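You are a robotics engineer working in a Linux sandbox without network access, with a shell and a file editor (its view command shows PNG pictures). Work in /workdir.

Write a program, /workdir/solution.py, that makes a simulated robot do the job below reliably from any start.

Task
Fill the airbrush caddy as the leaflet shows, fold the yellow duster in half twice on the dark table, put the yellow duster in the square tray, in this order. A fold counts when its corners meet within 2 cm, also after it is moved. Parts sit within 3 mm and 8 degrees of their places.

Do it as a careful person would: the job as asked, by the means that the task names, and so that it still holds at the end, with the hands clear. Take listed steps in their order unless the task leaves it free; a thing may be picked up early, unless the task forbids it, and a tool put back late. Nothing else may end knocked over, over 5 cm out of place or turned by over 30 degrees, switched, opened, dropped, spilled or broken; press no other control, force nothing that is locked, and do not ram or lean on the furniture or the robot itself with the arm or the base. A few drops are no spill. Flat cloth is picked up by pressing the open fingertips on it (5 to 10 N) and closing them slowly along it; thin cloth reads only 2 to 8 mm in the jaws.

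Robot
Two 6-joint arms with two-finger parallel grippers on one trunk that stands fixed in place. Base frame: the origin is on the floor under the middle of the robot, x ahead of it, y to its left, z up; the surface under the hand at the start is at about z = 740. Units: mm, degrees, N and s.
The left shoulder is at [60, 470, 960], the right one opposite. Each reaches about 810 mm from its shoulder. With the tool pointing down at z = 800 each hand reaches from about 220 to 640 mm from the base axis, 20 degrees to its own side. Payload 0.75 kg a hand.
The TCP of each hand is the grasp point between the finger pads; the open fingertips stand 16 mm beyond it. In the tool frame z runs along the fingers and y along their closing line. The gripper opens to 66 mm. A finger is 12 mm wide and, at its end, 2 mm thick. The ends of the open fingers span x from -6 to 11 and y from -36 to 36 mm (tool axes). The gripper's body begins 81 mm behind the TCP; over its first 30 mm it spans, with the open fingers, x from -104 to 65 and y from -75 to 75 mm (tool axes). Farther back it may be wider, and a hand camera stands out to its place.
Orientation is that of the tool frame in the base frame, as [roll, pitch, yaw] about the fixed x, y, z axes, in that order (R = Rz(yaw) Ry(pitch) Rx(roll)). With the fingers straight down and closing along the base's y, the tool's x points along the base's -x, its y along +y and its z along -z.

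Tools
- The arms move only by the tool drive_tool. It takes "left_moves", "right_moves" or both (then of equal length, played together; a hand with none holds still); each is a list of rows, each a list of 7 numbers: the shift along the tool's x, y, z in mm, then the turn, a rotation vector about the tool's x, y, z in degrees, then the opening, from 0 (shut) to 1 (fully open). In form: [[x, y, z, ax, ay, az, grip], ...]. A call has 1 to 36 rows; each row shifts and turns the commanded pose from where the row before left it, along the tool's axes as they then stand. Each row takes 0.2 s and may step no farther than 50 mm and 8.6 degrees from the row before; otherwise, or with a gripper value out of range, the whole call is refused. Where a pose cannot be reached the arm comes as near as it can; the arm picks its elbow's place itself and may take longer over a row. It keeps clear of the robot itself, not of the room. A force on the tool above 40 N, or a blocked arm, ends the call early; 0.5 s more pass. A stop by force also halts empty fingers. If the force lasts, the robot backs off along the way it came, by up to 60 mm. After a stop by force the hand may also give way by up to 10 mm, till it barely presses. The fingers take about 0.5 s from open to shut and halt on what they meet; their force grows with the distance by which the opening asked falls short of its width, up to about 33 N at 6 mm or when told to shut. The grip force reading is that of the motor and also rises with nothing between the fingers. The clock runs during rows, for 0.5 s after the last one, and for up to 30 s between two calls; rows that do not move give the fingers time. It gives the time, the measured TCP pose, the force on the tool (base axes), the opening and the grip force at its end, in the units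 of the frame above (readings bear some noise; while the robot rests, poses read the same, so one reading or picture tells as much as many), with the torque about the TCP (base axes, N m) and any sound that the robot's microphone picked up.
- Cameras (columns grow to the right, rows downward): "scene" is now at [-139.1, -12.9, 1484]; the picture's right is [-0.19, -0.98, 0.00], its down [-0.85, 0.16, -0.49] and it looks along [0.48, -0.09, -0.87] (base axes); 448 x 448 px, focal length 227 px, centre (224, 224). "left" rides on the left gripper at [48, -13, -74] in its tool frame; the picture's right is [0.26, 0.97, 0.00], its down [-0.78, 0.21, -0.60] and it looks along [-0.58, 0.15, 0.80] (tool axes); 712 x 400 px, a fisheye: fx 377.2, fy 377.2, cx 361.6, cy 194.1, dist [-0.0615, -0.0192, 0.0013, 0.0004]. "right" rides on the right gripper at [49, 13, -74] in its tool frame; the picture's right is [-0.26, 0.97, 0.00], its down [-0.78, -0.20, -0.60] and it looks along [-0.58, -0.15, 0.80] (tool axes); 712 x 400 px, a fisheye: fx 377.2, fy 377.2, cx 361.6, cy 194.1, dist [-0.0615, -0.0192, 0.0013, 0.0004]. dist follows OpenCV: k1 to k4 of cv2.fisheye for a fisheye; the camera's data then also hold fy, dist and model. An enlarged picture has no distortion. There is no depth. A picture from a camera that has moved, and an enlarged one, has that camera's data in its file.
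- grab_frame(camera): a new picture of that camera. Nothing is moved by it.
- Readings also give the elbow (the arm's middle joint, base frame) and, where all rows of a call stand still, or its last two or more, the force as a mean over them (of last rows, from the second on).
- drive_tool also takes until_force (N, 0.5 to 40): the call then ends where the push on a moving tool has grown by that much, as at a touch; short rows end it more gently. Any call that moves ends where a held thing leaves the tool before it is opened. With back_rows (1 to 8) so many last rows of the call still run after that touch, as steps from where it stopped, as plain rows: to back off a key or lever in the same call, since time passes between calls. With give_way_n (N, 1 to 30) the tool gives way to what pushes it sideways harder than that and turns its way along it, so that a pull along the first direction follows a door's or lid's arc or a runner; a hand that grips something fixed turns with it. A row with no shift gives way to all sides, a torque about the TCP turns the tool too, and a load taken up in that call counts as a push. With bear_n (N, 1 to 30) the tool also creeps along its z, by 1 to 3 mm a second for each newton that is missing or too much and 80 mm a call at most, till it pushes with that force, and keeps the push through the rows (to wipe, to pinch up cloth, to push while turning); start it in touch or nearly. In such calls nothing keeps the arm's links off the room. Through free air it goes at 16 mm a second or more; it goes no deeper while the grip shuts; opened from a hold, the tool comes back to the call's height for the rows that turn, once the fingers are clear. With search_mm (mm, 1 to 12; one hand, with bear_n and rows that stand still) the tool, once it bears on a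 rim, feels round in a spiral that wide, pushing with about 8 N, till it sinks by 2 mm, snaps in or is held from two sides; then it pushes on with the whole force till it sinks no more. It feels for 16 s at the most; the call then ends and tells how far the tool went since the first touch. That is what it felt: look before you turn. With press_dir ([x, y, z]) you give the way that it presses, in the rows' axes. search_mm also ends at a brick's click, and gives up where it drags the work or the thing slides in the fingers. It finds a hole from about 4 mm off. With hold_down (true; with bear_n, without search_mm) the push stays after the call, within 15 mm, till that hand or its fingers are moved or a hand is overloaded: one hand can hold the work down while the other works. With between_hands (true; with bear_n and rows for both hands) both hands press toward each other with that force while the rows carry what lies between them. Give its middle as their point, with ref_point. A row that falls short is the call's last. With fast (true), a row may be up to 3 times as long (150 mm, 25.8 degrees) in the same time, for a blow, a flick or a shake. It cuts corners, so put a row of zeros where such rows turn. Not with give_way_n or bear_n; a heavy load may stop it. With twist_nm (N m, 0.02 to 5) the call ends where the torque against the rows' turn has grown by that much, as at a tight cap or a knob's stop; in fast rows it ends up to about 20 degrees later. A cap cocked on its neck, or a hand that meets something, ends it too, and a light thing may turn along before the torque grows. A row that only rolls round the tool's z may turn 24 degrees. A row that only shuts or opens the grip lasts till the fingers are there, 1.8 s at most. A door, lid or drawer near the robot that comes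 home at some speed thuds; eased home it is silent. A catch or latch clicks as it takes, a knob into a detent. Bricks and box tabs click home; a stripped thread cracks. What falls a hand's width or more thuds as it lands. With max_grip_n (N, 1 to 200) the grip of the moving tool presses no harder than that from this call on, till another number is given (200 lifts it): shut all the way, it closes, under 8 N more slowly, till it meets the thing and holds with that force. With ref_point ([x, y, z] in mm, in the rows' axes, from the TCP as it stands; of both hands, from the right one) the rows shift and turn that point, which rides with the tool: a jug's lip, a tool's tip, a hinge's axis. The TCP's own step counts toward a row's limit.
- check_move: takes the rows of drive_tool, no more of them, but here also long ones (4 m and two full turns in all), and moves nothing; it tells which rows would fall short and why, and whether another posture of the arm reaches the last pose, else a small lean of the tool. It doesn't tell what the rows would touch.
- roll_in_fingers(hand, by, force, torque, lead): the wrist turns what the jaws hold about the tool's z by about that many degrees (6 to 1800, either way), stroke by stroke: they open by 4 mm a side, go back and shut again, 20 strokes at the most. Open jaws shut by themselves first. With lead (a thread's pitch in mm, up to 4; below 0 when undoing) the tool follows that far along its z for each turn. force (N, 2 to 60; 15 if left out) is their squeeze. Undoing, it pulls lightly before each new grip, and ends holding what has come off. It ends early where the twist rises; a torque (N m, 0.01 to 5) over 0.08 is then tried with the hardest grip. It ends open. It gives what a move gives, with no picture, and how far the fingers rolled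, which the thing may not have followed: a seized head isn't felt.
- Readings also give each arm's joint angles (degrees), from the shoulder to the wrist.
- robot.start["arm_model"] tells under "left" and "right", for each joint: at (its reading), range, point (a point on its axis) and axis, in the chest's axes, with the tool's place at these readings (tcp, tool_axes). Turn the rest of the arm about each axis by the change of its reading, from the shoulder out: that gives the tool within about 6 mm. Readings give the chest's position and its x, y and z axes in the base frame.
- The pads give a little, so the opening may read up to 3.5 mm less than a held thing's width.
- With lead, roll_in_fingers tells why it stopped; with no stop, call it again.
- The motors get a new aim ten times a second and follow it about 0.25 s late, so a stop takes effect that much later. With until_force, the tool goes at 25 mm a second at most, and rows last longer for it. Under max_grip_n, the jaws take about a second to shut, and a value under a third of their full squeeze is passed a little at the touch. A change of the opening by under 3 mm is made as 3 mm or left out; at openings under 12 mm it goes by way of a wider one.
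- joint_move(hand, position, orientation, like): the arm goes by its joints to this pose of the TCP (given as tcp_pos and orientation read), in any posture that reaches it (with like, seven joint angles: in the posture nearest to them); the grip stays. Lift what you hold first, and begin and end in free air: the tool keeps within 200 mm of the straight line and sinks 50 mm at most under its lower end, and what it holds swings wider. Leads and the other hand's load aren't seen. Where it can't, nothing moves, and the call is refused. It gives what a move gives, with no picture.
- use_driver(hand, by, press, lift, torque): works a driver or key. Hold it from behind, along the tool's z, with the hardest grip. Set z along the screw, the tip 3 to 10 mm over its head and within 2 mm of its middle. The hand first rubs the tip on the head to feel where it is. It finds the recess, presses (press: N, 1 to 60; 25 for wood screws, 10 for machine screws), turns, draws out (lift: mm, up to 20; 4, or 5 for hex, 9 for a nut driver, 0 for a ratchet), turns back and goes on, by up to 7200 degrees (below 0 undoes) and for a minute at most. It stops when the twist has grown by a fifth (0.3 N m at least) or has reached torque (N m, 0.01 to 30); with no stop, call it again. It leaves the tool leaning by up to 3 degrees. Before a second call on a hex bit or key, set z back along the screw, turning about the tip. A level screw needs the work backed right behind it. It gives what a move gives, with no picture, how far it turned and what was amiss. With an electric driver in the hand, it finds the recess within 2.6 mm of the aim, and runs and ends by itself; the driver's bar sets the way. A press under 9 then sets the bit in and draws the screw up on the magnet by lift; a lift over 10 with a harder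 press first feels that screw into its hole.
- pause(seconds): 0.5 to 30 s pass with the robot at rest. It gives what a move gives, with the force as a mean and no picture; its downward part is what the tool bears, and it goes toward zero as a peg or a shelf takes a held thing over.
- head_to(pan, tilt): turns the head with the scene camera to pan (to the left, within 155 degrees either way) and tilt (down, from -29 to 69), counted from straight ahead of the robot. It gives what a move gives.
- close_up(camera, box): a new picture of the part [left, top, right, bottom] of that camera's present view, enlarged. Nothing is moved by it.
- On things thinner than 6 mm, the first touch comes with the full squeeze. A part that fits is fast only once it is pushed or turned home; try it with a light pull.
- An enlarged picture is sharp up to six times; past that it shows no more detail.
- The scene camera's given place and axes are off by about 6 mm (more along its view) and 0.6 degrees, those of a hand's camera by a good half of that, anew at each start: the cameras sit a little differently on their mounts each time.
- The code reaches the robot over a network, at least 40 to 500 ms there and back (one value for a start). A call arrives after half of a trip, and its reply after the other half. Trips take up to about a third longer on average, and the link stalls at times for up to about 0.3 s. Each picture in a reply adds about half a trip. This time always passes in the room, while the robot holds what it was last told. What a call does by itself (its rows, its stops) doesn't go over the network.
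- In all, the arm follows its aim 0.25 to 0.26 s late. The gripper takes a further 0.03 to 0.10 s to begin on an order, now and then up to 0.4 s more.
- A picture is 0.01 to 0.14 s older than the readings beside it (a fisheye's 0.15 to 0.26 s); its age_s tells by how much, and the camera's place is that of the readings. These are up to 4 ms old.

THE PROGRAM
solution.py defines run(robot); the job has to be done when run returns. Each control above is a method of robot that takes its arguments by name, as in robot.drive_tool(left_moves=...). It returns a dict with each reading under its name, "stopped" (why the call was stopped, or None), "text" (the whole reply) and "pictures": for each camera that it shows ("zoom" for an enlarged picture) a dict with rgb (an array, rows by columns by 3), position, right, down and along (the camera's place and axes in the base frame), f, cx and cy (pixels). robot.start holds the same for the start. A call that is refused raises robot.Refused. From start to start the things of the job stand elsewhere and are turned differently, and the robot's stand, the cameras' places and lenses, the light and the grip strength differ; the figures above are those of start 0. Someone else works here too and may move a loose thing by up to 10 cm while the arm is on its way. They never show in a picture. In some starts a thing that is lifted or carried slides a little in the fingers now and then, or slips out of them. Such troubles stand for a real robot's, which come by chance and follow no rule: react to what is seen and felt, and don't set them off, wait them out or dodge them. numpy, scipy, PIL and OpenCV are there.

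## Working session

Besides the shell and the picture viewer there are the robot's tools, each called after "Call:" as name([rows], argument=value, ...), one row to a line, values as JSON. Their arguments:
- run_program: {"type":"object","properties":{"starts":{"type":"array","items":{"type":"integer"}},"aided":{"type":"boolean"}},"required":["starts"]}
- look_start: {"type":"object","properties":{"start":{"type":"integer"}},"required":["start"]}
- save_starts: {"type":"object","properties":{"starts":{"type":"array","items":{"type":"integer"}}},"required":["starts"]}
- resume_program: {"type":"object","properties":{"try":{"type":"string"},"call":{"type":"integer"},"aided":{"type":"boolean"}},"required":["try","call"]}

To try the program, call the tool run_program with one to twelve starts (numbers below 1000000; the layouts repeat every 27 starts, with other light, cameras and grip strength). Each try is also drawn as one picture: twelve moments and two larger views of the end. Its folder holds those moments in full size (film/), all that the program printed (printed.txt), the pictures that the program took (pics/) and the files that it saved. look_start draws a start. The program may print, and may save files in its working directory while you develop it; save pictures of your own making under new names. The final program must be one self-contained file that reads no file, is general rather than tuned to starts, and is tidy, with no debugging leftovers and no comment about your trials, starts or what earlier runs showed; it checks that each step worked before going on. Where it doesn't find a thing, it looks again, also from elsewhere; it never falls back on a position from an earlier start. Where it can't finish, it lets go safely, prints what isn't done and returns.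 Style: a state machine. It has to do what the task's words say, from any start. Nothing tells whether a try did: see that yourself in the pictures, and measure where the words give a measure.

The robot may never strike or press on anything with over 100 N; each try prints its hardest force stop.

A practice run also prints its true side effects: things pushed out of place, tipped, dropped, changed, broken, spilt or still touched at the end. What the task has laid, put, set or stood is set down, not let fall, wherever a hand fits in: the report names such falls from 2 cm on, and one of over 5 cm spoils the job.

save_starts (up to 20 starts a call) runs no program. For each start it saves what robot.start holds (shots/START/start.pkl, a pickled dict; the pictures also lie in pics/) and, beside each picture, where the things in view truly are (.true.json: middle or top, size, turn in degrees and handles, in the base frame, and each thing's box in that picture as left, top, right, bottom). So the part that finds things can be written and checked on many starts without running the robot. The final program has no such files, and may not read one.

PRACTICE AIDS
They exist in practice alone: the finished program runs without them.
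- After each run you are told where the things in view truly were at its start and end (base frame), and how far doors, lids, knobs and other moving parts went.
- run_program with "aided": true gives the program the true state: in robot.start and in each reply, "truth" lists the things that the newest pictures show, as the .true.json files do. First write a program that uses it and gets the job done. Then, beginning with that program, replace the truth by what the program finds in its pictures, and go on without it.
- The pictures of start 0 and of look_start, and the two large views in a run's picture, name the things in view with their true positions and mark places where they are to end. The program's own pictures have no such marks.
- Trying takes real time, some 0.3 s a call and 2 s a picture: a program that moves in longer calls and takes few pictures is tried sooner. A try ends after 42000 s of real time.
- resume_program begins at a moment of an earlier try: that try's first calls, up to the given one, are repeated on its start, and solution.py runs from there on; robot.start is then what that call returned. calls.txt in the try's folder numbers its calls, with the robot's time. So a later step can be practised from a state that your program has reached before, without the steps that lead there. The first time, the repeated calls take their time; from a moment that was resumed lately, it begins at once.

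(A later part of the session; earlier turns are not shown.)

```bash
cd /workdir; cat src/50_plan.py
```

```text
# ---------------------------------------------------------------- planning

class World:
    """What is known of the table and the things on it."""

    def __init__(self, caddy):
        self.parts, self.duster, self.tray = {}, None, None
        self.set_caddy(caddy)

    def set_caddy(self, caddy):
        self.caddy = Thing('caddy', CADDY, caddy, spread(0.15, 0.08))
        self.board = Thing('board', BOARD, caddy @ BOARD_FROM_CADDY)
        self.table = Thing('table', Block((-2000, -2000, 0), (2000, 2000, TABLE_Z)), np.eye(4))
        self.table_edge, self.board_edge = caddy[0, 3] - 297, caddy[1, 3] - 151
        # The hands stay off the wall behind the caddy, the leaflet stand beside it and the robot's own base.
        self.walls = [Thing('wall', Block((175, -2000, -10), (900, 2000, 900)), caddy),
                      Thing('leaflet', Block((0, -640, -20), (200, -155, 305)), caddy @ pose(turn(Y * 22), (14, 0, -10))),
                      Thing('robot', Block((-500, -2000, 0), (176, 2000, 890)), np.eye(4))]

    @property
    def floors(self):
        """What things may stand on."""
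        return [self.table, self.board, self.caddy] + ([self.tray] if self.tray else [])

    def place(self, name):
        """The pose of a part when it is in the caddy."""
        if name == 'airbrush':
            return self.caddy.T @ Caddy.GROOVE
        return self.caddy.T @ pose(position=(*KIT[name][2], Caddy.FLOOR))

    def error(self, part):
        """Distance and angle of a part from its place."""
        goal = self.place(part.name)
        turned = norm(twist_between(goal, part.T)[3:]) if part.name == 'airbrush' else angle(part.T[:3, 2], goal[:3, 2])
        return norm(part.middle - part.at(goal).middle), turned

    def fits(self, part):
        off, turned = self.error(part)
        return off < 2.7 and turned < 6

    def reachable(self, points):
        """Whether points are over the open table tops."""
        x, y, _ = np.moveaxis(carry(inverse(self.caddy.T), points), -1, 0)
        return (x > -300) & (x < np.where(y > -165, 170, 25))

    def others(self, name=None):
        return [part for part in self.parts.values() if part.name != name]

    def clearance(self, poses, cloud, skip=None, off_walls=0):
        """Least distance of a cloud in the tool frame from everything, for each pose.
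        The fingertips may come three times as near to what things stand on."""
        points = (cloud @ np.swapaxes(poses[:, :3, :3], 1, 2) + poses[:, None, :3, 3]).reshape(-1, 3)
        gap = np.full(len(points), 40.0)
        low = np.flatnonzero(points[:, 2] < TABLE_Z + 130)
        for thing in self.floors:
            gap[low] = np.minimum(gap[low], thing.distance(points[low]))
        gap *= np.tile(np.where(abs(cloud[:, 2] - Fingers.TIP + 4) < 7, 3, 1), len(poses))
        for thing in self.others(skip):
            near = low[((points[low] - thing.middle) ** 2).sum(1) < (thing.shape.reach + 30) ** 2]
            gap[near] = np.minimum(gap[near], thing.distance(points[near]))
        for thing in self.walls:
            gap[thing.distance(points) < off_walls] = -1
        return gap.reshape(len(poses), -1).min(1)

    def has_room(self, part):
        """Whether a part would lie flat at its pose, with room round it."""
        points = carry(part.T, part.shape.surface(8)[0])
        on_board = self.board.distance(points * (1, 1, 0) + Z * (BOARD_Z - 5)) < 0
        return on_board.all() == on_board.any() and all(other.distance(points).min() > 14 for other in self.others(part.name) + [self.caddy])

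    def free_spots(self, skip):
        """Roomy places on the board, or failing that on the duster, to put a part down for a new grip."""
        grid = np.stack(np.meshgrid(np.arange(-140, 0, 20), np.arange(-120, 121, 20), 0), -1).reshape(-1, 3)
        spots = [(point, 0) for point in carry(self.board.T, grid)]
        if self.duster is not None:
            middle = self.duster.middle
            spots += [(middle + (x, y, 0), 3) for x in range(-90, 91, 30) for y in range(-90, 91, 30)]
        points = np.array([point for point, _ in spots])
        room = np.min([thing.distance(points + 15 * Z) for thing in self.others(skip) + [self.caddy]], 0)
        chosen = []
        for index in np.argsort([extra * 30 - min(gap, 70) for gap, (_, extra) in zip(room, spots)]):
            if room[index] > 32 and all(norm(points[index] - other) > 75 for other, _ in chosen):
                chosen.append(spots[index])
        return chosen


PLAY = 8.0      # how much wider than a part the fingers open
PAD = np.array([3.5, 0, Fingers.TIP - 3.7])     # the point of the pads that a part's axis runs through
OVER_GROOVE = 3.7       # the fingertips are on the caddy before the airbrush is at the bottom of its groove


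def hand_cloud(arm, opening):
    return np.vstack([Fingers(opening).points(), hand_points(arm.side)])


class Holds:
    """The ways to hold a part, or only a given one: tool poses in its frame, widths and costs."""

    def __init__(self, shape, only=None):
        self.spins = np.array([pose(turn(Z * spin)) for spin in range(0, 1 if shape is AIRBRUSH else 360, 10)])
        if only:
            self.T, self.width, self.cost = only[0][None], np.array([only[1]]), np.zeros(1)
            return
        if shape is AIRBRUSH:
            leans, rolls = range(40, 141, 10), range(0, 360, 10)
            grips = [(BARREL_AXIS, 6.3, height, extra) for height, extra in ((-11, 0), (2, 0.3), (-28, 1.5), (36, 2))]
            grips.append((VALVE_AXIS, 5.5, 18, 2.5))
            options = [(grip, roll, side * lean) for grip in grips[:4] for roll in rolls for lean in leans for side in (1, -1)]
            options += [(grips[4], roll, lean) for roll in (0, 180) for lean in range(-180, 180, 10)]
        else:
            shoulder = shape.z[shape.r > shape.radius - 0.3].max()
            grips = [(np.eye(4), shape.radius, shoulder - below, extra) for below, extra in ((8, 0), (4, 0.5), (14, 0.3))]
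            if shape.height > shoulder + 15:
                grips.append((np.eye(4), 8.2, shoulder + 10, 3))
            leans = (0, 8, 16, 24, 32, 38, 43, 47, 51, 55, 60, 67, 78, 90)
            options = [(grip, 0, lean) for grip in grips for lean in sorted({*leans, *np.negative(leans)})]
        T = np.array([axis @ pose(pointing(roll, lean), Z * height) @ pose(position=-PAD)
                      for (axis, _, height, _), roll, lean in options])
        width, cost = np.array([(2 * grip[1], grip[3]) for grip, _, _ in options]).T
        clouds = {w: np.vstack([Fingers(w + PLAY).points(), hand_points(1), hand_points(-1)]) for w in set(width)}
        free = np.array([shape.distance(carry(tool, clouds[w])).min() > 2 for tool, w in zip(T, width)])
        self.T, self.width, self.cost = T[free], width[free], cost[free]


def posture_cost(arm, poses):
    """How awkward tool poses are for the arm; infinite where it can't take them."""
    q = arm.calibration.joints(poses)
    margin = arm.margin(q)
    cost = (np.maximum(1 - margin / (20, 6, 10, 40, 14, 14), 0) ** 2).sum(-1) * 3
    cost += (q[..., 3] / 110) ** 2 + (q[..., 5] / 170) ** 2
    return np.where(margin.min(-1) > 0, cost, np.inf)


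def best_tools(world, arm, part, holds, wanted, needs_view):
    """For each wanted hold of a part at its pose: the least cost and the tool pose that has it."""
    poses = part.T @ holds.spins[:, None] @ holds.T[None]
    lean = np.arccos(np.clip(-poses[..., 2, 2], -1, 1)) / RAD
    camera_dip = -np.arcsin(np.clip(poses[..., 2, 0], -1, 1)) / RAD
    askew = np.arcsin(np.clip(abs(poses[..., 2, 1]), 0, 1)) / RAD
    cost = (lean / 40) ** 2 + (askew / 8) ** 2 + needs_view * np.minimum(np.maximum(camera_dip - 12, 0) / 8, 3) ** 2
    cost[(lean > 62) | (askew > 40) | ~wanted] = np.inf
    open_ = np.isfinite(cost)
    cost[open_] += posture_cost(arm, poses[open_]) + 0.3 * posture_cost(arm, shifted(poses[open_], Z * 85))
    for width in set(holds.width):
        open_ = np.isfinite(cost) & (holds.width == width)
        if open_.any():
            gap = world.clearance(poses[open_], hand_cloud(arm, width + PLAY), part.name, 10)
            cost[open_] += np.where(gap > 2.5, np.maximum(10 - gap, 0) ** 2 / 8, np.inf)
    best, columns = cost.argmin(0), np.arange(len(holds.T))
    return cost[best, columns], poses[best, columns]


class Move:
    """One arm takes a part with one hold from where it is to a goal."""

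    def __init__(self, cost, arm, part, width, pick, goal, place, final):
        self.cost, self.arm, self.part, self.width = cost, arm, part, width
        self.pick, self.goal, self.place, self.final = pick, goal, place, final


class Planner:
    """Chooses the next move for a part: into its place, or to a spot from where that is easier."""
    DETOUR = 7.0

    def __init__(self, world, arms):
        self.world, self.arms, self.holds = world, arms, {}
        self.random = np.random.default_rng(0)

    def resting_poses(self, part, spot):
        """Poses in which a part may rest at a spot, each with the poses to let go at and their costs."""
        if part.shape is AIRBRUSH:
            flat = [pose(turn(Z * heading), spot + Z * BARREL.radius) for heading in range(30, 390, 30)]
            flat = [T for T in flat if self.world.has_room(part.at(T))]
            # Let go with its valve up, the airbrush rolls over by itself.
            return [(T, [(shifted(T, Z * roll / 12) @ pose(turn(X * roll)), roll / 25) for roll in (0, 25, 50, 68)])
                    for T in flat]
        return [(pose(position=spot), [(pose(position=spot), 0)])]

    def next_move(self, part, failures):
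        world = self.world
        if part.name not in self.holds:
            self.holds[part.name] = Holds(part.shape)
        holds = self.holds[part.name]
        every = np.ones(len(holds.T), bool)
        hold_cost = holds.cost + self.random.uniform(0, 1.5 * failures, len(holds.T))
        goal = shifted(world.place(part.name), Z * OVER_GROOVE * (part.shape is AIRBRUSH))
        picks = {arm: best_tools(world, arm, part, holds, every, True) for arm in self.arms}
        places = {arm: best_tools(world, arm, part.at(goal), holds, every, True) for arm in self.arms}

        def cheapest(arm, target, placing, extra, final):
            total = picks[arm][0] + placing[0] + hold_cost + extra + (arm is not self.arms[0])
            k = total.argmin()
            return Move(total[k], arm, part, holds.width[k], picks[arm][1][k], target, placing[1][k], final)

        best = min((cheapest(arm, goal, places[arm], 0, True) for arm in self.arms), key=lambda move: move.cost)
        floor = self.DETOUR + min(cost.min() for cost, _ in picks.values()) + min(cost.min() for cost, _ in places.values())
        for spot, spot_cost in world.free_spots(part.name):
            for rest, releases in self.resting_poses(part, spot):
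                if floor + spot_cost + 1.5 > best.cost:
                    continue
                onward = min((best_tools(world, arm, part.at(rest), holds, np.isfinite(places[arm][0]), True)[0]
                              + places[arm][0] + holds.cost).min() for arm in self.arms)
                for arm, (release, extra) in itertools.product(self.arms, releases):
                    extra += self.DETOUR + spot_cost + onward
                    placing = best_tools(world, arm, part.at(release), holds, picks[arm][0] + extra < best.cost, False)
                    best = min(best, cheapest(arm, release, placing, extra, False), key=lambda move: move.cost)
        if not np.isfinite(best.cost):
            raise Trouble(f'no way to take the {part.name}')
        return best

    def aside(self, arm):
        """A move that puts down, at a free spot, what the arm already holds."""
        held, moves = arm.held, []
        hold = Holds(held.shape, (inverse(held.T), arm.opening + 1))
        for spot, spot_cost in self.world.free_spots(held.name):
            for _, releases in self.resting_poses(held, spot):
                for release, extra in releases:
                    (cost,), (tool,) = best_tools(self.world, arm, held.at(release), hold, np.ones(1, bool), False)
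                    moves.append(Move(cost + spot_cost + extra, arm, held, hold.width[0], None, release, tool, False))
        best = min(moves, key=lambda move: move.cost, default=None)
        if best is None or not np.isfinite(best.cost):
            raise Trouble(f'no place to put the {held.name} down')
        return best


def raised(T, height):
    return shifted(T, Z * np.maximum(height - T[..., 2, 3], 0)[..., None])


def travel_route(world, arm, goal, opening, margin=12):
    """Up, across and down to a pose, as low as there is room for the hand and its load."""
    cloud = hand_cloud(arm, max(arm.opening, opening))
    if arm.held:
        cloud = np.vstack([cloud, carry(arm.held.T, arm.held.shape.surface(9)[0])])
    start, calibration = arm.T, arm.calibration
    heights = np.arange(min(start[2, 3], goal[2, 3]), 1150, 15)
    for height, pull in sorted(itertools.product(heights, (0, 60, 130)), key=lambda way: way[0] + 0.7 * way[1]):
        a, b = raised(start, height), raised(goal, height)
        qa, qb = calibration.joints(a), calibration.joints(b)
        if min(arm.margin(qa).min(), arm.margin(qb).min()) < -1.4:
            continue
        count = max(row_count(a, b, 0.9), int(abs(qb - qa).max() / 5.5) + 2, pull // 10)

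        def across(share):
            poses = raised(calibration.tool(qa + (qb - qa) * share[:, None]), height)
            homeward = unit((arm.chain.shoulder - poses[:, :3, 3]) * (1, 1, 0))
            return shifted(poses, homeward * pull * np.sin(np.pi * share)[:, None])

        fine = across(np.linspace(0, 1, 3 * count))
        if arm.margin(calibration.joints(fine)).min() > -1.4 and world.clearance(fine, cloud).min() > margin:
            up = straight(start, a, 0.45) if a[2, 3] > start[2, 3] + 0.5 else fine[:0]
            down = straight(b, goal) if b[2, 3] > goal[2, 3] + 0.5 else fine[:0]
            return arm.route(np.concatenate([up, across(eased(count)), down])), len(up)
    raise Trouble('no free way for the hand')


def travel(world, arm, goal, opening=None, margin=12):
    """Go to a pose over everything; the fingers take their new opening on the way across."""
    now = arm.grip * arm.WIDEST
    opening = now if opening is None else opening
    route, rising = travel_route(world, arm, goal, opening, margin)
    if not arm.aim_known:
        if rising:
            arm.follow(route[:rising], free=False)
        arm.jump(route[rising - 1] if rising else arm.q)
        route, rising = route[rising:], 0
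    arm.follow(route, np.where(np.arange(len(route)) < rising, now, opening))


def clear_above(world, arm, T, cloud, skip=None, least=25):
    """The lowest pose straight above T where a cloud has room."""
    poses = shifted(np.tile(T, (14, 1, 1)), np.outer(least + 8 * np.arange(14), Z))
    return poses[np.argmax(np.r_[world.clearance(poses, cloud, skip)[:-1] > 14, True])]


def viewpoint(world, arm, target, distance, heading, lean=0, room=50):
    """A tool pose from which the hand camera sees a target, as near to the wished one as the arm allows."""
    options = np.array(list(itertools.product(range(-180, 180, 15), range(-50, 51, 10), (1, 1.25, 1.6, 2.1))))
    poses = np.tile(np.eye(4), (len(options), 1, 1))
    poses[:, :3, :3] = hinge(Z, options[:, 0]) @ hinge(-Y, options[:, 1]) @ pointing(0)
    sight = unit((-0.36, 0.12 * arm.side, 0.93)) * distance * options[:, 2:] + arm.calibration.mount[:3, 3]
    poses[:, :3, 3] = target - (poses[:, :3, :3] @ sight[..., None])[..., 0]
    cost = (posture_cost(arm, poses) + (wrap(options[:, 0] - heading) / 30) ** 2 + ((options[:, 1] - lean) / 20) ** 2
            + 6 * (options[:, 2] - 1))
    cost[poses[:, 2, 3] < TABLE_Z + 95 + room] = np.inf
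    order = np.argsort(cost)[:min(300, np.isfinite(cost).sum())]
    if len(order):
        order = order[world.clearance(poses[order], hand_cloud(arm, arm.WIDEST)) > min(room, 35)]
    if not len(order):
        raise Trouble('no pose to look from')
    return poses[order[0]]
```

```bash
cd /workdir; cat src/60_parts.py src/80_job.py
```

```text
# ------------------------------------------------------- handling the parts

def frame_round(thing, margin):
    """Points round a thing, to frame a picture."""
    points = carry(thing.T, thing.shape.surface(12)[0])
    return np.concatenate([points + step * margin for step in (X, -X, Y, -Y)])


def frame_at(point, half):
    return point + half * np.array([X + Y, X - Y, Y - X, -X - Y])


def park(world, arm):
    """Take a hand out to its side, where it hides nothing."""
    if not arm.parked:
        goal = pose(pointing(0), (330, 540 * arm.side, 1050))
        if world is None:
            arm.jump(arm.chain.joints(goal))
        else:
            travel(world, arm, goal, arm.WIDEST)
        arm.parked = True


def withdraw(world, arm):
    """Lift an empty hand straight up from wherever it was left."""
    if arm.T[2, 3] < BOARD_Z + 110:
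        way = straight(arm.T, raised(arm.T, BOARD_Z + 110), 0.3)
        reachable = np.cumprod(arm.margin(arm.calibration.joints(way)).min(1) > -1.4) > 0
        if reachable.any():
            arm.follow(arm.route(way[reachable]), free=False)


def hover(world, arm, target, distance, turned=0, lean=0):
    """Bring the hand camera over a target, at a distance that is safe for what is known of the arm."""
    heading = bearing(target - arm.chain.shoulder) + turned
    unsure = arm.uncertainty(viewpoint(world, arm, target, distance, heading, lean, 20))
    goal = viewpoint(world, arm, target, distance, heading, lean, min(10 + 3 * unsure, 80))
    travel(world, arm, goal, arm.WIDEST, min(12 + 2 * unsure, 35))


def calibrate(world, arm):
    """Learn how the hand truly lies from views of the caddy and of the fingertips."""
    target = carry(world.caddy.T, (10, 0, Caddy.TOP))
    frame = carry(world.caddy.T, list(itertools.product((-150, 110), (-150, 150), (15,))))
    views, fingertips = 0, False
    for turned, lean in ((0, 10), (50, 10), (-155, -25), (-40, 20), (20, 0), (0, 25)):
        hover(world, arm, target, 250, turned, lean)
        fingertips = fingertips or arm.find_fingertips()
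        view = arm.look(frame)
        if arm.observe(view, world.caddy, world.others()) is not None:
            views, reference = views + 1, board_tones(view, world)
            arm.tones = arm.tones if reference is None else reference
        note('calibrate', arm.name, views, fingertips, arm.tones, arm.calibration.state[:6])  # dev
        if views >= 3 and fingertips:
            break
    if not views:
        raise Trouble(f'the {arm.name} hand does not see the caddy')
    arm.calibrated = True


def calibrate_over_duster(world, arm):
    """Extend what is known of the arm to its postures over the duster."""
    for turned, lean in ((0, 0), (-50 * arm.side, 15)):
        hover(world, arm, world.duster.middle, 260, turned, lean)
        arm.observe(arm.look(world.duster.corners), world.duster.landmark(), world.others())
    arm.knows_duster = True


def examine(world, arm, name):
    """Find out from close by how a part lies."""
    part = world.parts[name]
    for turned in (0, -70 * arm.side, 50 * arm.side):
        hover(world, arm, part.middle, 130 + part.shape.reach, turned)
        view = arm.look(frame_at(part.middle, part.shape.reach + 22))
        seen = Finder(view, world).find([name]).get(name)
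        if seen is not None and norm(seen.middle - part.middle) < 40:
            seen.plain, world.parts[name] = True, seen
            return
    raise Trouble(f'the {name} is not where it was seen')


def is_seated(world, arm, name):
    """Whether the hand camera, from one of a few sides, sees a part in its place."""
    part, others = Thing(name, shape_of(name), world.place(name)), world.others(name)
    for turned in (0, -60 * arm.side, 50 * arm.side):
        hover(world, arm, part.middle, 150 + part.shape.reach, turned)
        view = arm.look(frame_at(part.middle, part.shape.reach + 40))
        arm.observe(view, world.caddy, others + [part])
        seen = arm.observe(view, part, others + [world.caddy])
        note('  seated', name, seen and merit_of(view, seen, others + [world.caddy]), seen and np.array(world.error(seen)))  # dev
        if seen is not None and world.fits(seen) and merit_of(view, seen, others + [world.caddy]) > 0.8:
            return True
    return False


def matching_tool(tool, held, goal):
    """The tool pose nearest to `tool` that puts a held part at a goal pose."""
    if held.shape is AIRBRUSH:
        return goal @ inverse(held.T)
    rotation = swing(tool[:3, :3] @ held.T[:3, 2], goal[:3, 2]) @ tool[:3, :3]
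    return pose(rotation, goal[:3, 3] - rotation @ held.T[:3, 3])


class Handler:
    """Carries out one move of a part."""
    SQUEEZE = 20
    DEPTH = Caddy.TOP - Caddy.FLOOR

    def __init__(self, world, move):
        self.world, self.move, self.arm, self.name = world, move, move.arm, move.part.name
        self.opening = move.width + PLAY

    def run(self):
        self.take()
        self.put()

    def put(self):
        self.bring()
        if self.move.final and self.name in KIT:
            self.seat()
        else:
            self.set_down()
        self.release()

    def sight(self, margin):
        """Look at the part where it is expected, and note where it is."""
        arm, world, expected = self.arm, self.world, self.world.parts[self.name]
        view, others = arm.look(frame_round(expected, margin)), world.others(self.name) + [world.caddy]
        seen = arm.observe(view, expected, others)
        note('  merit', seen and merit_of(view, seen, others), seen and np.array(seen.why), view.balance)  # dev
        if seen is None or view.edge_match(seen, others) < 0.25:
            raise Trouble(f'the {self.name} is not where it was expected')
        world.parts[self.name] = seen
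        return seen

    def take(self):
        arm, world, part = self.arm, self.world, self.move.part
        held = part.at(inverse(self.move.pick) @ part.T)
        unsure = arm.uncertainty(self.move.pick)
        tool, wide = self.move.pick, min(self.opening + 24, arm.WIDEST)
        travel(world, arm, clear_above(world, arm, tool, hand_cloud(arm, wide), least=38 + 3 * unsure), wide)
        tool = matching_tool(tool, held, self.sight(10 + 2 * unsure).T)
        arm.move(shifted(tool, Z * 24), self.opening)
        arm.settle(shifted(tool, Z * 24), within=1.5)
        part = self.sight(8)
        tool = matching_tool(tool, held, part.T)
        arm.move(shifted(tool, Z), pace=0.3)
        arm.settle(tool, PAD, within=0.9)
        note('at grasp', unsure, arm.miss(tool, PAD))  # dev
        if norm(arm.miss(tool, PAD)) > 4:
            raise Trouble(f'the fingers do not get round the {self.name}')
        held = part.at(inverse(arm.T) @ part.T)
        arm.follow([arm.q] * 5, 0, False, max_grip_n=self.SQUEEZE)
        note('closed', arm.opening, self.move.width, arm.read('grasp_force'))  # dev
        if abs(arm.opening + 1 - self.move.width) > 3.5:
            arm.set_opening(self.opening)
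            raise Trouble(f'the fingers did not close on the {self.name}')
        arm.held = held.at(shifted(held.T, -Y * held.middle[1])) if held.shape is not AIRBRUSH else held
        del world.parts[self.name]

    def inspect(self, doubt):
        """Measure, in one picture, the caddy and how the part sits in the fingers."""
        arm, world = self.arm, self.world
        arm.check_hold(self.move.width)
        load = arm.held.at(arm.T @ arm.held.T)
        frame = frame_round(load, 6)
        if self.move.final:
            frame = np.vstack([frame, self.move.goal[:3, 3] + [(x, y, 12) for x in (-42, 42) for y in (-55, 55)]])
        view = arm.look(frame)
        if self.move.final and arm.observe(view, world.caddy, world.others() + [load], least=0.4) is None:
            raise Trouble('the caddy is not where it was')
        load = arm.held.at(arm.T @ arm.held.T)
        pad = lever(load.T[:3, 3] - carry(arm.T, PAD))
        doubt = pad @ spread(np.multiply((1, 0.4, 1), doubt), np.multiply((0.6, 2.5, 0.6), doubt), arm.T[:3, :3]) @ pad.T
        found = search(load, view, doubt, world.others() + [world.caddy])
        note('in hand', twist_between(arm.held.T, inverse(arm.T) @ found.T), round(found.found, 2), arm.opening)  # dev
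        if found.found < 0.35:
            raise Trouble(f'the {self.name} is not seen in the fingers')
        arm.held = load.at(inverse(arm.T) @ found.T)

    def tool_at(self, height):
        """The tool pose that holds the part this high over its goal."""
        return shifted(matching_tool(self.move.place, self.arm.held, self.move.goal), Z * height)

    def height(self):
        return (self.arm.T @ self.arm.held.T)[2, 3] - self.move.goal[2, 3]

    def bring(self):
        arm, world = self.arm, self.world
        cloud = np.vstack([hand_cloud(arm, self.move.width), carry(arm.held.T, arm.held.shape.surface(9)[0])])
        travel(world, arm, clear_above(world, arm, self.tool_at(0), cloud))
        self.inspect(2)

    def seat(self):
        """Line the part up over its hole and lower it to the bottom."""
        arm, depth = self.arm, self.DEPTH
        for attempt in range(4):
            arm.move(self.tool_at(depth + 6), pace=0.4)
            self.inspect(0.7)
            foot = arm.held.T[:3, 3]
            arm.move(self.tool_at(depth + 3), pace=0.3)
            arm.settle(self.tool_at(depth + 2.5), foot)
            note('over hole', arm.miss(self.tool_at(depth + 2.5), foot))  # dev
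            arm.move(self.tool_at(depth - 6), pace=0.1, free=False)
            note('entered', self.height(), arm.miss(self.tool_at(0), foot), arm.read('wrist_force'))  # dev
            if self.height() > depth - 3 and attempt:
                arm.bear(6, search_mm=4)
                note('searched', self.height(), arm.miss(self.tool_at(0), foot), arm.link.readings['text'][:400])  # dev
            if 1 < self.height() < depth - 3:
                arm.move(self.tool_at(-2), pace=0.15, free=False)
                note('bottom', self.height(), arm.miss(self.tool_at(0), foot), arm.read('wrist_force'))  # dev
            if self.height() < 3:
                return
        raise Trouble(f'the {self.name} does not go into its place')

    def set_down(self):
        """Lower the part until it stands."""
        arm = self.arm
        arm.move(self.tool_at(7), pace=0.4)
        self.inspect(0.7)
        arm.move(self.tool_at(3), pace=0.3)
        arm.settle(self.tool_at(2.5), arm.held.T[:3, 3], 0.6 if self.move.final else 1.5)
        arm.move(self.tool_at(-0.5), pace=0.1, free=False)
        note('set down', self.height(), arm.miss(self.tool_at(0), PAD))  # dev

    def release(self):
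        """Open the fingers, draw back and see how the part has come to rest."""
        arm, world = self.arm, self.world
        arm.check_hold(self.move.width)
        expected = Thing(self.name, arm.held.shape, world.place(self.name) if self.move.final else self.move.goal)
        arm.follow([arm.q] * 3, np.linspace(self.move.width, self.opening, 3), False)
        arm.held, world.parts[self.name] = None, expected
        arm.move(clear_above(world, arm, arm.T, hand_cloud(arm, self.opening), least=30), pace=0.25)
        if self.move.final or self.name in KIT:
            self.sight(14)
        else:
            expected.plain = False


# ----------------------------------------------------------------- the job

class Job:
    """The state machine. Each state is a method that gives the next state."""
    PARTS = ['airbrush', *KIT]
    WORK_AREA = [np.array([500, y, BOARD_Z]) for y in (130, -250, 480)]

    def __init__(self, robot):
        self.link = Link(robot)
        self.head, self.arms = Head(self.link), [Arm(self.link, name) for name in ('left', 'right')]
        self.world = self.planner = self.view = None
        self.placed, self.failures, self.undone = [], Counter(), []

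    def run(self, state):
        while state is not None:
            save_job(self, state.__name__)  # dev
            try:
                state = state()
            except Trouble as trouble:
                note('TROUBLE', state.__name__, trouble)  # dev
                state = self.after(trouble, state)
        if self.undone:
            print('Not done:', '; '.join(self.undone))

    @property
    def waiting(self):
        """The parts that still have to go in, in the leaflet's order."""
        return [name for name in self.PARTS if name not in self.placed and self.failures[name] < 7]

    def after(self, trouble, state):
        """Count a failure and choose the state that recovers from it."""
        if state == self.fill and self.waiting:
            self.failures[self.waiting[0]] += 1
            return self.free_hands
        self.failures[state.__name__] += 1
        if self.failures[state.__name__] < 5:
            return self.free_hands if self.waiting else self.free_duster
        self.undone.append(str(trouble))
        return None if state == self.finish else self.finish

    def alone(self, arm):
        """Get one arm ready to work, with the other out of its way."""
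        for other in self.arms:
            if other is not arm:
                park(self.world, other)
        if not arm.calibrated:
            calibrate(self.world, arm)
            if arm.side < 0 and self.world.duster is not None:
                calibrate_over_duster(self.world, arm)
        return arm

    def look_over(self, target):
        """A view of the scene camera with both hands out of it."""
        for arm in self.arms:
            park(self.world, arm)
        view = self.head.survey(target)
        balance(view, self.head.tones)
        return view

    def locate_caddy(self):
        for target in self.WORK_AREA:
            view = self.look_over(target)
            try:
                if self.world is not None and self.head.confirms(view, self.world):
                    return view
                caddy = self.head.level(view, find_caddy(view))
            except Trouble:
                continue
            if self.world is None:
                self.world = World(caddy)
                self.planner = Planner(self.world, self.arms)
            self.world.set_caddy(caddy)
            for name in self.placed:
                self.world.parts[name] = self.world.parts[name].at(self.world.place(name))
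            reference = board_tones(view, self.world)
            self.head.tones = view.balance = self.head.tones if reference is None else reference
            return view
        raise Trouble('the caddy is not found')

    def survey(self):
        """Find the caddy, the duster and every part that is not yet in its place."""
        view = self.locate_caddy()
        world = self.world
        try:
            world.duster = Cloth(view)
        except Trouble:
            world.duster = None
        loose = [name for name in self.PARTS if name not in self.placed]
        world.parts = {name: world.parts[name] for name in self.placed}
        for name in loose:
            part = Thing(name, shape_of(name), world.place(name))
            if self.failures[name] and merit_of(view, part, world.others() + [world.caddy]) > 0.85:
                world.parts[name] = part
        world.parts.update(Finder(view, world).find([name for name in loose if name not in world.parts]))
        return self.fill if all(name in world.parts for name in self.waiting) else self.seek

    def seek(self):
        """Look for missing parts to both sides, then from above with a hand camera."""
        world = self.world
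        spots = carry(world.caddy.T, [(x, y, 0) for y in (0, 190, -190, -380) for x in (-190, -20)])
        for index, target in enumerate(self.WORK_AREA[1:] + list(spots)):
            missing = [name for name in self.waiting if name not in world.parts]
            if not missing:
                break
            if index < 2:
                view = self.look_over(target)
            else:
                arm = self.alone(self.arms[int(target[1] < -100)])
                hover(world, arm, target, 300)
                view = arm.look(frame_at(target, 130))
            world.parts.update(Finder(view, world).find(missing))
        return self.fill

    def fill(self):
        """Take the next part one move nearer to its place."""
        if not self.waiting:
            return self.review
        name, world = self.waiting[0], self.world
        if name not in world.parts:
            raise Trouble(f'the {name} is not found')
        if not world.parts[name].plain:
            examine(world, self.alone(self.arms[int(world.parts[name].middle[1] < -120)]), name)
        move = self.planner.next_move(world.parts[name], self.failures[name])
        note('PLAN', name, move.arm.name, move.final, move.cost, move.width, move.pick[:3, 2], move.goal[:3, 3], move.arm.calibration.joints(move.pick), move.arm.calibration.joints(move.place))  # dev
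        self.alone(move.arm)
        Handler(world, move).run()
        self.failures[name] += 0.5
        note('RESULT', name, np.array(world.error(world.parts[name])))  # dev
        if world.fits(world.parts[name]):
            self.tick_off(name)
        return self.recheck

    def tick_off(self, name):
        self.world.parts[name] = Thing(name, shape_of(name), self.world.place(name))
        self.placed.append(name)

    def near_place(self):
        """The next part, if it was last seen at about its place."""
        parts = self.world.parts if self.world else {}
        return [name for name in self.waiting[:1] if name in parts and self.world.error(parts[name])[0] < 6]

    def recheck(self):
        """Look once more at a part that may be in its place after all."""
        for name in self.near_place():
            if is_seated(self.world, self.alone(self.arms[0]), name):
                self.tick_off(name)
        return self.fill

    def free_hands(self):
        """Put down what a hand still holds and draw it back."""
        for arm in self.arms:
            if arm.held is not None and arm.opening > 5:
                Handler(self.world, self.planner.aside(arm)).put()
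            arm.held = None
            if not arm.parked and self.world is not None:
                withdraw(self.world, arm)
        self.recheck()
        return self.survey

    def review(self):
        """See that no part has been pushed from its place by a later one."""
        view, world = self.locate_caddy(), self.world
        for name in self.placed:
            note('review', name, merit_of(view, world.parts[name], world.others(name) + [world.caddy]), np.array(world.parts[name].why))  # dev
            pass
        return self.see_duster

    def see_duster(self):
        """Find the duster and the tray, and tell by its outline what is to be done with it next."""
        world = self.world
        for shift in ((-130, -414, 0), (-130, -250, 0), (-100, -600, 0)):
            view = self.look_over(at_height(world.caddy.T[:3, 3] + shift, 0))
            try:
                world.duster = duster = Cloth(view)
                if world.tray is None or norm(duster.middle - world.tray.middle) > 90:
                    world.tray = find_tray(view)
            except Trouble:
                continue
            seen(self, view)  # dev
            if duster.whole:
                break
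        else:
            raise Trouble('the duster and the tray are not seen')
        if norm(duster.middle - world.tray.middle) < 45:
            return self.finish
        return {0: self.fold_once, 1: self.fold_again, 2: self.stow}.get(duster.folds, self.spread)

    def fold_once(self):
        for arm in self.arms[::-1]:
            if not arm.knows_duster:
                calibrate_over_duster(self.world, self.alone(arm))
        fold_once(self.world, *self.arms)
        return self.see_duster

    def fold_again(self):
        fold_again(self.world, *self.arms)
        return self.see_duster

    def stow(self):
        self.failures['stow'] += 1
        stow(self.world, *self.arms)
        return self.see_duster if self.failures['stow'] < 5 else self.finish

    def spread(self):
        self.undone.append('the duster is rumpled')
        return self.finish

    def free_duster(self):
        """Lower the duster where a hand still holds it, let go and draw back."""
        for arm in self.arms:
            if not arm.parked:
                if 0.4 < arm.opening < 15 and tips(arm)[2] > TABLE_Z + 30:
                    arm.move(shifted(arm.T, Z * (TABLE_Z + 26 - tips(arm)[2])), pace=0.3, free=False)
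        for arm in self.arms:
            if not arm.parked:
                arm.set_opening(44)
                withdraw(self.world, arm)
        return self.see_duster

    def finish(self):
        self.undone += [f'the {name} is not in the caddy' for name in self.PARTS if name not in self.placed]
        for arm in self.arms:
            park(self.world, arm)
        return None


def run(robot):
    job = Job(robot)
    job.run(job.survey)
```

```bash
cd /workdir; cat src/20_shapes.py
```

```text
# ------------------------------------------------------------------ shapes
# A shape gives its signed distance, the edges and the coloured surface that
# an eye may see, and a sphere (middle, reach) that holds it.

TABLE_Z = 740.0
BOARD_Z = 750.0


def ring_points(radius, height, step, least=8):
    a = np.linspace(0, 2 * np.pi, max(least, int(2 * np.pi * radius / step)), endpoint=False)
    out = np.c_[np.cos(a), np.sin(a), 0 * a]
    return out * radius + Z * height, np.cross(Z, out)


def line_points(a, b, step):
    a, b = np.array(a, float), np.array(b, float)
    count = max(1, int(round(norm(b - a) / step)))
    along = (np.arange(count)[:, None] + 0.5) / count
    return a + along * (b - a), np.tile(unit(b - a), (count, 1))


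def joined(pieces):
    return tuple(np.concatenate(column) for column in zip(*pieces))


def box_distance(points, low, high):
    out = np.maximum(np.array(low) - points, points - np.array(high))
    return norm(np.maximum(out, 0)) + np.minimum(out.max(-1), 0)


class Round:
    """A body of revolution about z. Each profile row holds a radius, a height
    and the material from there to the next row."""

    def __init__(self, profile, faint=()):
        self.r = np.array([row[0] for row in profile], float)
        self.z = np.array([row[1] for row in profile], float)
        self.materials = [row[2] for row in profile[:-1]]
        self.rims = [i for i in range(len(profile)) if self.r[i] > 0 and i not in faint]
        self.radius, self.height = self.r.max(), self.z.max()
        self.middle = Z * (self.z.min() + self.height) / 2
        self.reach = np.hypot(self.radius, np.ptp(self.z) / 2)

    def distance(self, points):
        z = points[..., 2]
        side = np.hypot(points[..., 0], points[..., 1]) - np.interp(z, self.z[1:-1], self.r[1:-1])
        end = np.maximum(self.z[0] - z, z - self.height)
        return np.hypot(np.maximum(side, 0), np.maximum(end, 0)) + np.minimum(np.maximum(side, end), 0)

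    def edges(self, eye, step):
        pieces = [ring_points(self.r[i], self.z[i], step) for i in self.rims]
        for r0, z0, r1, z1 in zip(self.r, self.z, self.r[1:], self.z[1:]):
            if z1 - z0 < 2.5:
                continue
            cosine = (r0 + (eye[2] - z0) * (r1 - r0) / (z1 - z0)) / max(np.hypot(*eye[:2]), 1e-6)
            if abs(cosine) < 1:
                for side in (1, -1):
                    out = towards(bearing(eye) + side * np.arccos(cosine) / RAD)
                    pieces.append(line_points(out * r0 + Z * z0, out * r1 + Z * z1, step))
        return joined(pieces)

    def surface(self, step, eye=None):
        points, materials = [], []
        for r0, z0, r1, z1, material in zip(self.r, self.z, self.r[1:], self.z[1:], self.materials):
            for r, _, z in line_points((r0, 0, z0), (r1, 0, z1), step)[0]:
                ring = ring_points(r, z, step, least=3)[0]
                if eye is not None:
                    normal = unit(unit(ring * (1, 1, 0)) * (z1 - z0) - Z * (r1 - r0))
                    ring = ring[(normal * unit(eye - ring)).sum(1) > 0.35]
                points.append(ring)
                materials += [material] * len(ring)
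        return np.concatenate(points), np.array(materials)


class Compound:
    """Several shapes, each at its own pose."""

    def __init__(self, members, middle, reach):
        self.members = [(shape, T, inverse(T)) for shape, T in members]
        self.middle, self.reach = np.array(middle, float), reach

    def distance(self, points):
        return np.min([shape.distance(carry(back, points)) for shape, _, back in self.members], 0)

    def edges(self, eye, step):
        pieces = []
        for shape, T, back in self.members:
            points, tangents = shape.edges(carry(back, eye), step)
            pieces.append((carry(T, points), tangents @ T[:3, :3].T))
        return joined(pieces)

    def surface(self, step, eye=None):
        pieces = []
        for shape, T, back in self.members:
            points, materials = shape.surface(step, None if eye is None else carry(back, eye))
            pieces.append((carry(T, points), materials))
        return joined(pieces)


class Block:
    """A box whose edges are those of its top."""

    def __init__(self, low, high):
        self.low, self.high = np.array(low, float), np.array(high, float)
        self.middle, self.reach = (self.low + self.high) / 2, norm(self.high - self.low) / 2

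    def distance(self, points):
        return box_distance(points, self.low, self.high)

    def edges(self, eye, step):
        (x0, y0, _), (x1, y1, z) = self.low, self.high
        corners = [(x0, y0, z), (x1, y0, z), (x1, y1, z), (x0, y1, z), (x0, y0, z)]
        return joined([line_points(a, b, 2 * step) for a, b in zip(corners, corners[1:])])


def standing(radius, foot, *rows, faint=()):
    """A round part with a chamfered foot, given from the chamfer upwards."""
    return Round([(0, 0, foot), (radius - 1.1, 0, foot), (radius, 1.1, foot), *rows, (0, rows[-1][1], None)],
                 faint=(1, *(3 + i for i in faint)))


def bottle(colour, radius=12, shoulder=41):
    return standing(radius, colour, (radius, 7, colour + ' label'), (radius, 28, colour), (radius, shoulder, colour),
                    (8.2, shoulder + 3, colour), (8.2, shoulder + 13, colour), (4, shoulder + 15, colour),
                    (3, shoulder + 21, colour), faint=(0, 1))


def cup(radius, height):
    return standing(radius, 'mirror', (radius, height - 4.5, 'steel'), (3, height - 2.5, 'mirror'),
                    (2, height, 'steel'))


# The airbrush lies along its x axis, nose first; its air valve points along y.
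BARREL = Round([(0, -75, 'red'), (3, -75, 'red'), (6.3, -35, 'red'), (6.3, -5, 'chrome'),
                (6, 45, 'chrome'), (2, 75, 'chrome'), (0, 75, None)], faint=(2, 4))
VALVE = Round([(0, 3, 'chrome'), (5.5, 3, 'chrome'), (5.5, 24, 'chrome'), (4.4, 24, 'chrome'),
               (4.4, 32, 'chrome'), (0, 32, None)], faint=(1, 3))
TRIGGER = Round([(0, -16, 'chrome'), (4, -16, 'chrome'), (4, -14, 'chrome'), (1.3, -14, 'chrome'),
                 (1.3, -5, 'chrome'), (0, -5, None)], faint=(3, 4))
BARREL_AXIS, VALVE_AXIS = pose(turn(Y * 90)), pose(turn(-X * 90), X * 18)
AIRBRUSH = Compound([(BARREL, BARREL_AXIS), (VALVE, VALVE_AXIS), (TRIGGER, VALVE_AXIS)], (0, 0, 0), 76)
AIRBRUSH.radius = BARREL.radius

# The round parts in the leaflet's order: shape, ring colour, and the place and
# radius of the hole on the caddy (x away from its front, y to the left).
KIT = {
    'moisture trap': (standing(10.5, 'teal', (10.5, 26, 'black'), (10.5, 38, 'black'), (5, 38, 'black'),
                               (5, 45, 'black'), faint=(2,)),
                      'black', (4, 15.2), 10.9),
    'small colour cup': (cup(8.5, 27), 'steel', (4, 55.2), 8.95),
    'large colour cup': (cup(13, 30), 'steel', (4, 98.2), 13.45),
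    'needle oil bottle': (standing(8.45, 'purple', (8.45, 4, 'purple label'), (8.45, 16, 'purple'),
                                   (8.45, 23, 'purple'), (8.2, 33.5, 'purple'), (4, 36, 'purple'),
                                   (3, 42, 'purple'), faint=(0, 1, 2)),
                          'purple', (4, -101.8), 8.9),
    'nozzle pot': (standing(9.5, 'orange', (9.5, 18, 'orange'), (9.5, 27, 'orange'), (8.6, 28, 'orange'),
                            faint=(0, 2)),
                   'orange', (4, -61.8), 9.9),
    'brass hose coupler': (standing(7, 'brass', (7, 16, 'brass'), (7, 29, 'brass'), (6.5, 30, 'brass'),
                                    (2.8, 30, 'bore'), faint=(1,)),
                           'brass', (4, -23.8), 7.45),
    'cleaner bottle': (bottle('white', 15, 47), 'white', (49.8, 94.2), 15.55),
    'green paint bottle': (bottle('green'), 'green', (49.8, -97.8), 12.3),
    'blue paint bottle': (bottle('blue'), 'blue', (49.8, -50.8), 12.3),
    'yellow paint bottle': (bottle('yellow'), 'yellow', (49.8, -3.8), 12.3),
    'red paint bottle': (bottle('red'), 'red', (49.8, 43.2), 12.3),
}


def shape_of(name):
    return KIT[name][0] if name in KIT else AIRBRUSH


def key_colour(name):
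    return KIT[name][1] if name in KIT else 'red'


class Caddy:
    """The caddy, with its origin under its middle at the height of the board."""
    TOP, SHELF, FLOOR, RING_WIDTH = 21.0, 13.0, 9.0, 3.5
    GROOVE = pose(turn(Z * 90), (-36.9, 0.2, FLOOR + BARREL.radius))
    SHELF_EDGE = [(-16.2, 120), (-72.2, 120), (-72.2, 25.9), (-44.3, 25.9), (-44.3, 76.7), (-29.5, 76.7),
                  (-29.5, -76.7), (-44.3, -76.7), (-44.3, 10.7), (-72.2, 10.7), (-72.2, -120), (-16.2, -120)]
    middle, reach = Z * 10, 141

    def __init__(self):
        self.rack = Block((-16.2, -120, 0), (73.8, 120, self.TOP))
        self.shelf = Block((-72.2, -120, 0), (-16.2, 120, self.SHELF))

    def distance(self, points):
        return np.minimum(self.rack.distance(points), self.shelf.distance(points))

    def edges(self, eye, step):
        pieces = [self.rack.edges(eye, step)]
        for a, b in zip(self.SHELF_EDGE, self.SHELF_EDGE[1:]):
            pieces.append(line_points((*a, self.SHELF), (*b, self.SHELF), 2 * step))
        for _, _, (x, y), radius in KIT.values():
            for r in (radius, radius + self.RING_WIDTH):
                points, tangents = ring_points(r, self.TOP, step)
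                pieces.append((points + (x, y, 0), tangents))
        return joined(pieces)


class Tray:
    """The square tray, with its origin under its middle."""
    HALF, RIM, FLOOR = 100.0, 22.0, 4.0
    middle, reach = Z * 11, 142

    def __init__(self):
        self.outside = Block((-self.HALF, -self.HALF, 0), (self.HALF, self.HALF, self.RIM))
        self.hollow = Block((4 - self.HALF, 4 - self.HALF, self.FLOOR), (self.HALF - 4, self.HALF - 4, 500))

    def distance(self, points):
        return np.maximum(self.outside.distance(points), -self.hollow.distance(points))

    def edges(self, eye, step):
        return self.outside.edges(eye, step)


CADDY, TRAY = Caddy(), Tray()
BOARD = Block((-170, -150, -10), (170, 150, 0))
BOARD_FROM_CADDY = pose(position=(-91, 0, 0))


class Fingers:
    """Both fingers at one opening, in the tool frame."""
    TIP = 16.0
    DEPTHS = np.array([0, 58, 64, 76, 85, 97.0])
    BACK = np.array([-1, -21.5, -27, -31, -22, -22.0])
    FRONT = np.array([8.5, 20.7, 29, 32, 22, 22.0])
    middle, reach = -Z * 33, 85

    def __init__(self, opening):
        self.half = opening / 2 + 0.5

    def section(self, depth):
        """Spans in x and in |y| at a depth behind the fingertips."""
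        return (np.interp(depth, self.DEPTHS, self.BACK), np.interp(depth, self.DEPTHS, self.FRONT),
                self.half + 0.09 * depth, self.half + np.minimum(2.9 + 0.41 * depth, 27))

    def distance(self, points):
        x, y, depth = points[..., 0], abs(points[..., 1]), self.TIP - points[..., 2]
        back, front, inner, outer = self.section(np.clip(depth, 0, None))
        return np.max([back - x, x - front, inner - y, y - outer, -depth], 0)

    def points(self):
        out = []
        for depth in (0, 5, 10, 16, 23, 30, 38, 46, 55, 64, 76, 88):
            back, front, inner, outer = self.section(depth)
            for x in np.linspace(back, front, 2 + depth // 20):
                out += [(x, side * y, self.TIP - depth) for side in (1, -1) for y in (inner, outer)]
        return np.array(out)


class Fingertips:
    """The outline of the fingers' ends as the hand camera sees it."""
    middle, reach = Z * Fingers.TIP, 0

    def __init__(self, opening):
        self.fingers = Fingers(opening)

    def edges(self, eye, step):
        (back, front, inner, outer), far = self.fingers.section(0), self.fingers.section(32)
        tip = Fingers.TIP
        return joined([line_points(np.multiply(a, (1, side, 1)), np.multiply(b, (1, side, 1)), 1) for side in (1, -1)
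                       for a, b in (((back, inner, tip), (far[0], far[2], tip - 32)),
                                    ((front, outer, tip), (far[1], far[3], tip - 32)),
                                    ((back + 0.5, inner, tip), (front - 0.5, inner, tip)))])


def hand_points(side):
    """Points on the rail, the hand camera, the mount opposite it and the wrist."""
    rail = [(x, y, -81) for x in (-22, -7, 7, 22) for y in np.linspace(-76, 76, 11)]
    plate = [(x, y, -107) for x in (-36, 36) for y in np.linspace(-76, 76, 11)]
    camera = [(x, y - 15 * side, z) for x, z in ((42, -83), (48, -74), (57, -70), (63, -78), (68, -87))
              for y in (-10, 0, 10)]
    mount = [(x, y, z) for x, z in ((-37, -86), (-60, -112), (-74, -106), (-87, -100), (-100, -94), (-114, -118))
             for y in (-21, -7, 7, 21)]
    wrist = [(x, y, z) for x in (-30, 30) for y in (-30, 0, 30) for z in (-135, -170, -205)]
    return np.array(rail + plate + camera + mount + wrist, float)


class Thing:
    """A shape at a pose, with the covariance of that pose."""

    def __init__(self, name, shape, T, doubt=spread(1.5, 2)):
        self.name, self.shape, self.T, self.doubt = name, shape, T, doubt
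        self.plain = True       # whether it is beyond doubt which way up it is

    def at(self, T):
        return Thing(self.name, self.shape, T, self.doubt)

    @property
    def middle(self):
        return carry(self.T, self.shape.middle)

    def distance(self, points):
        return self.shape.distance(carry(inverse(self.T), points))
```

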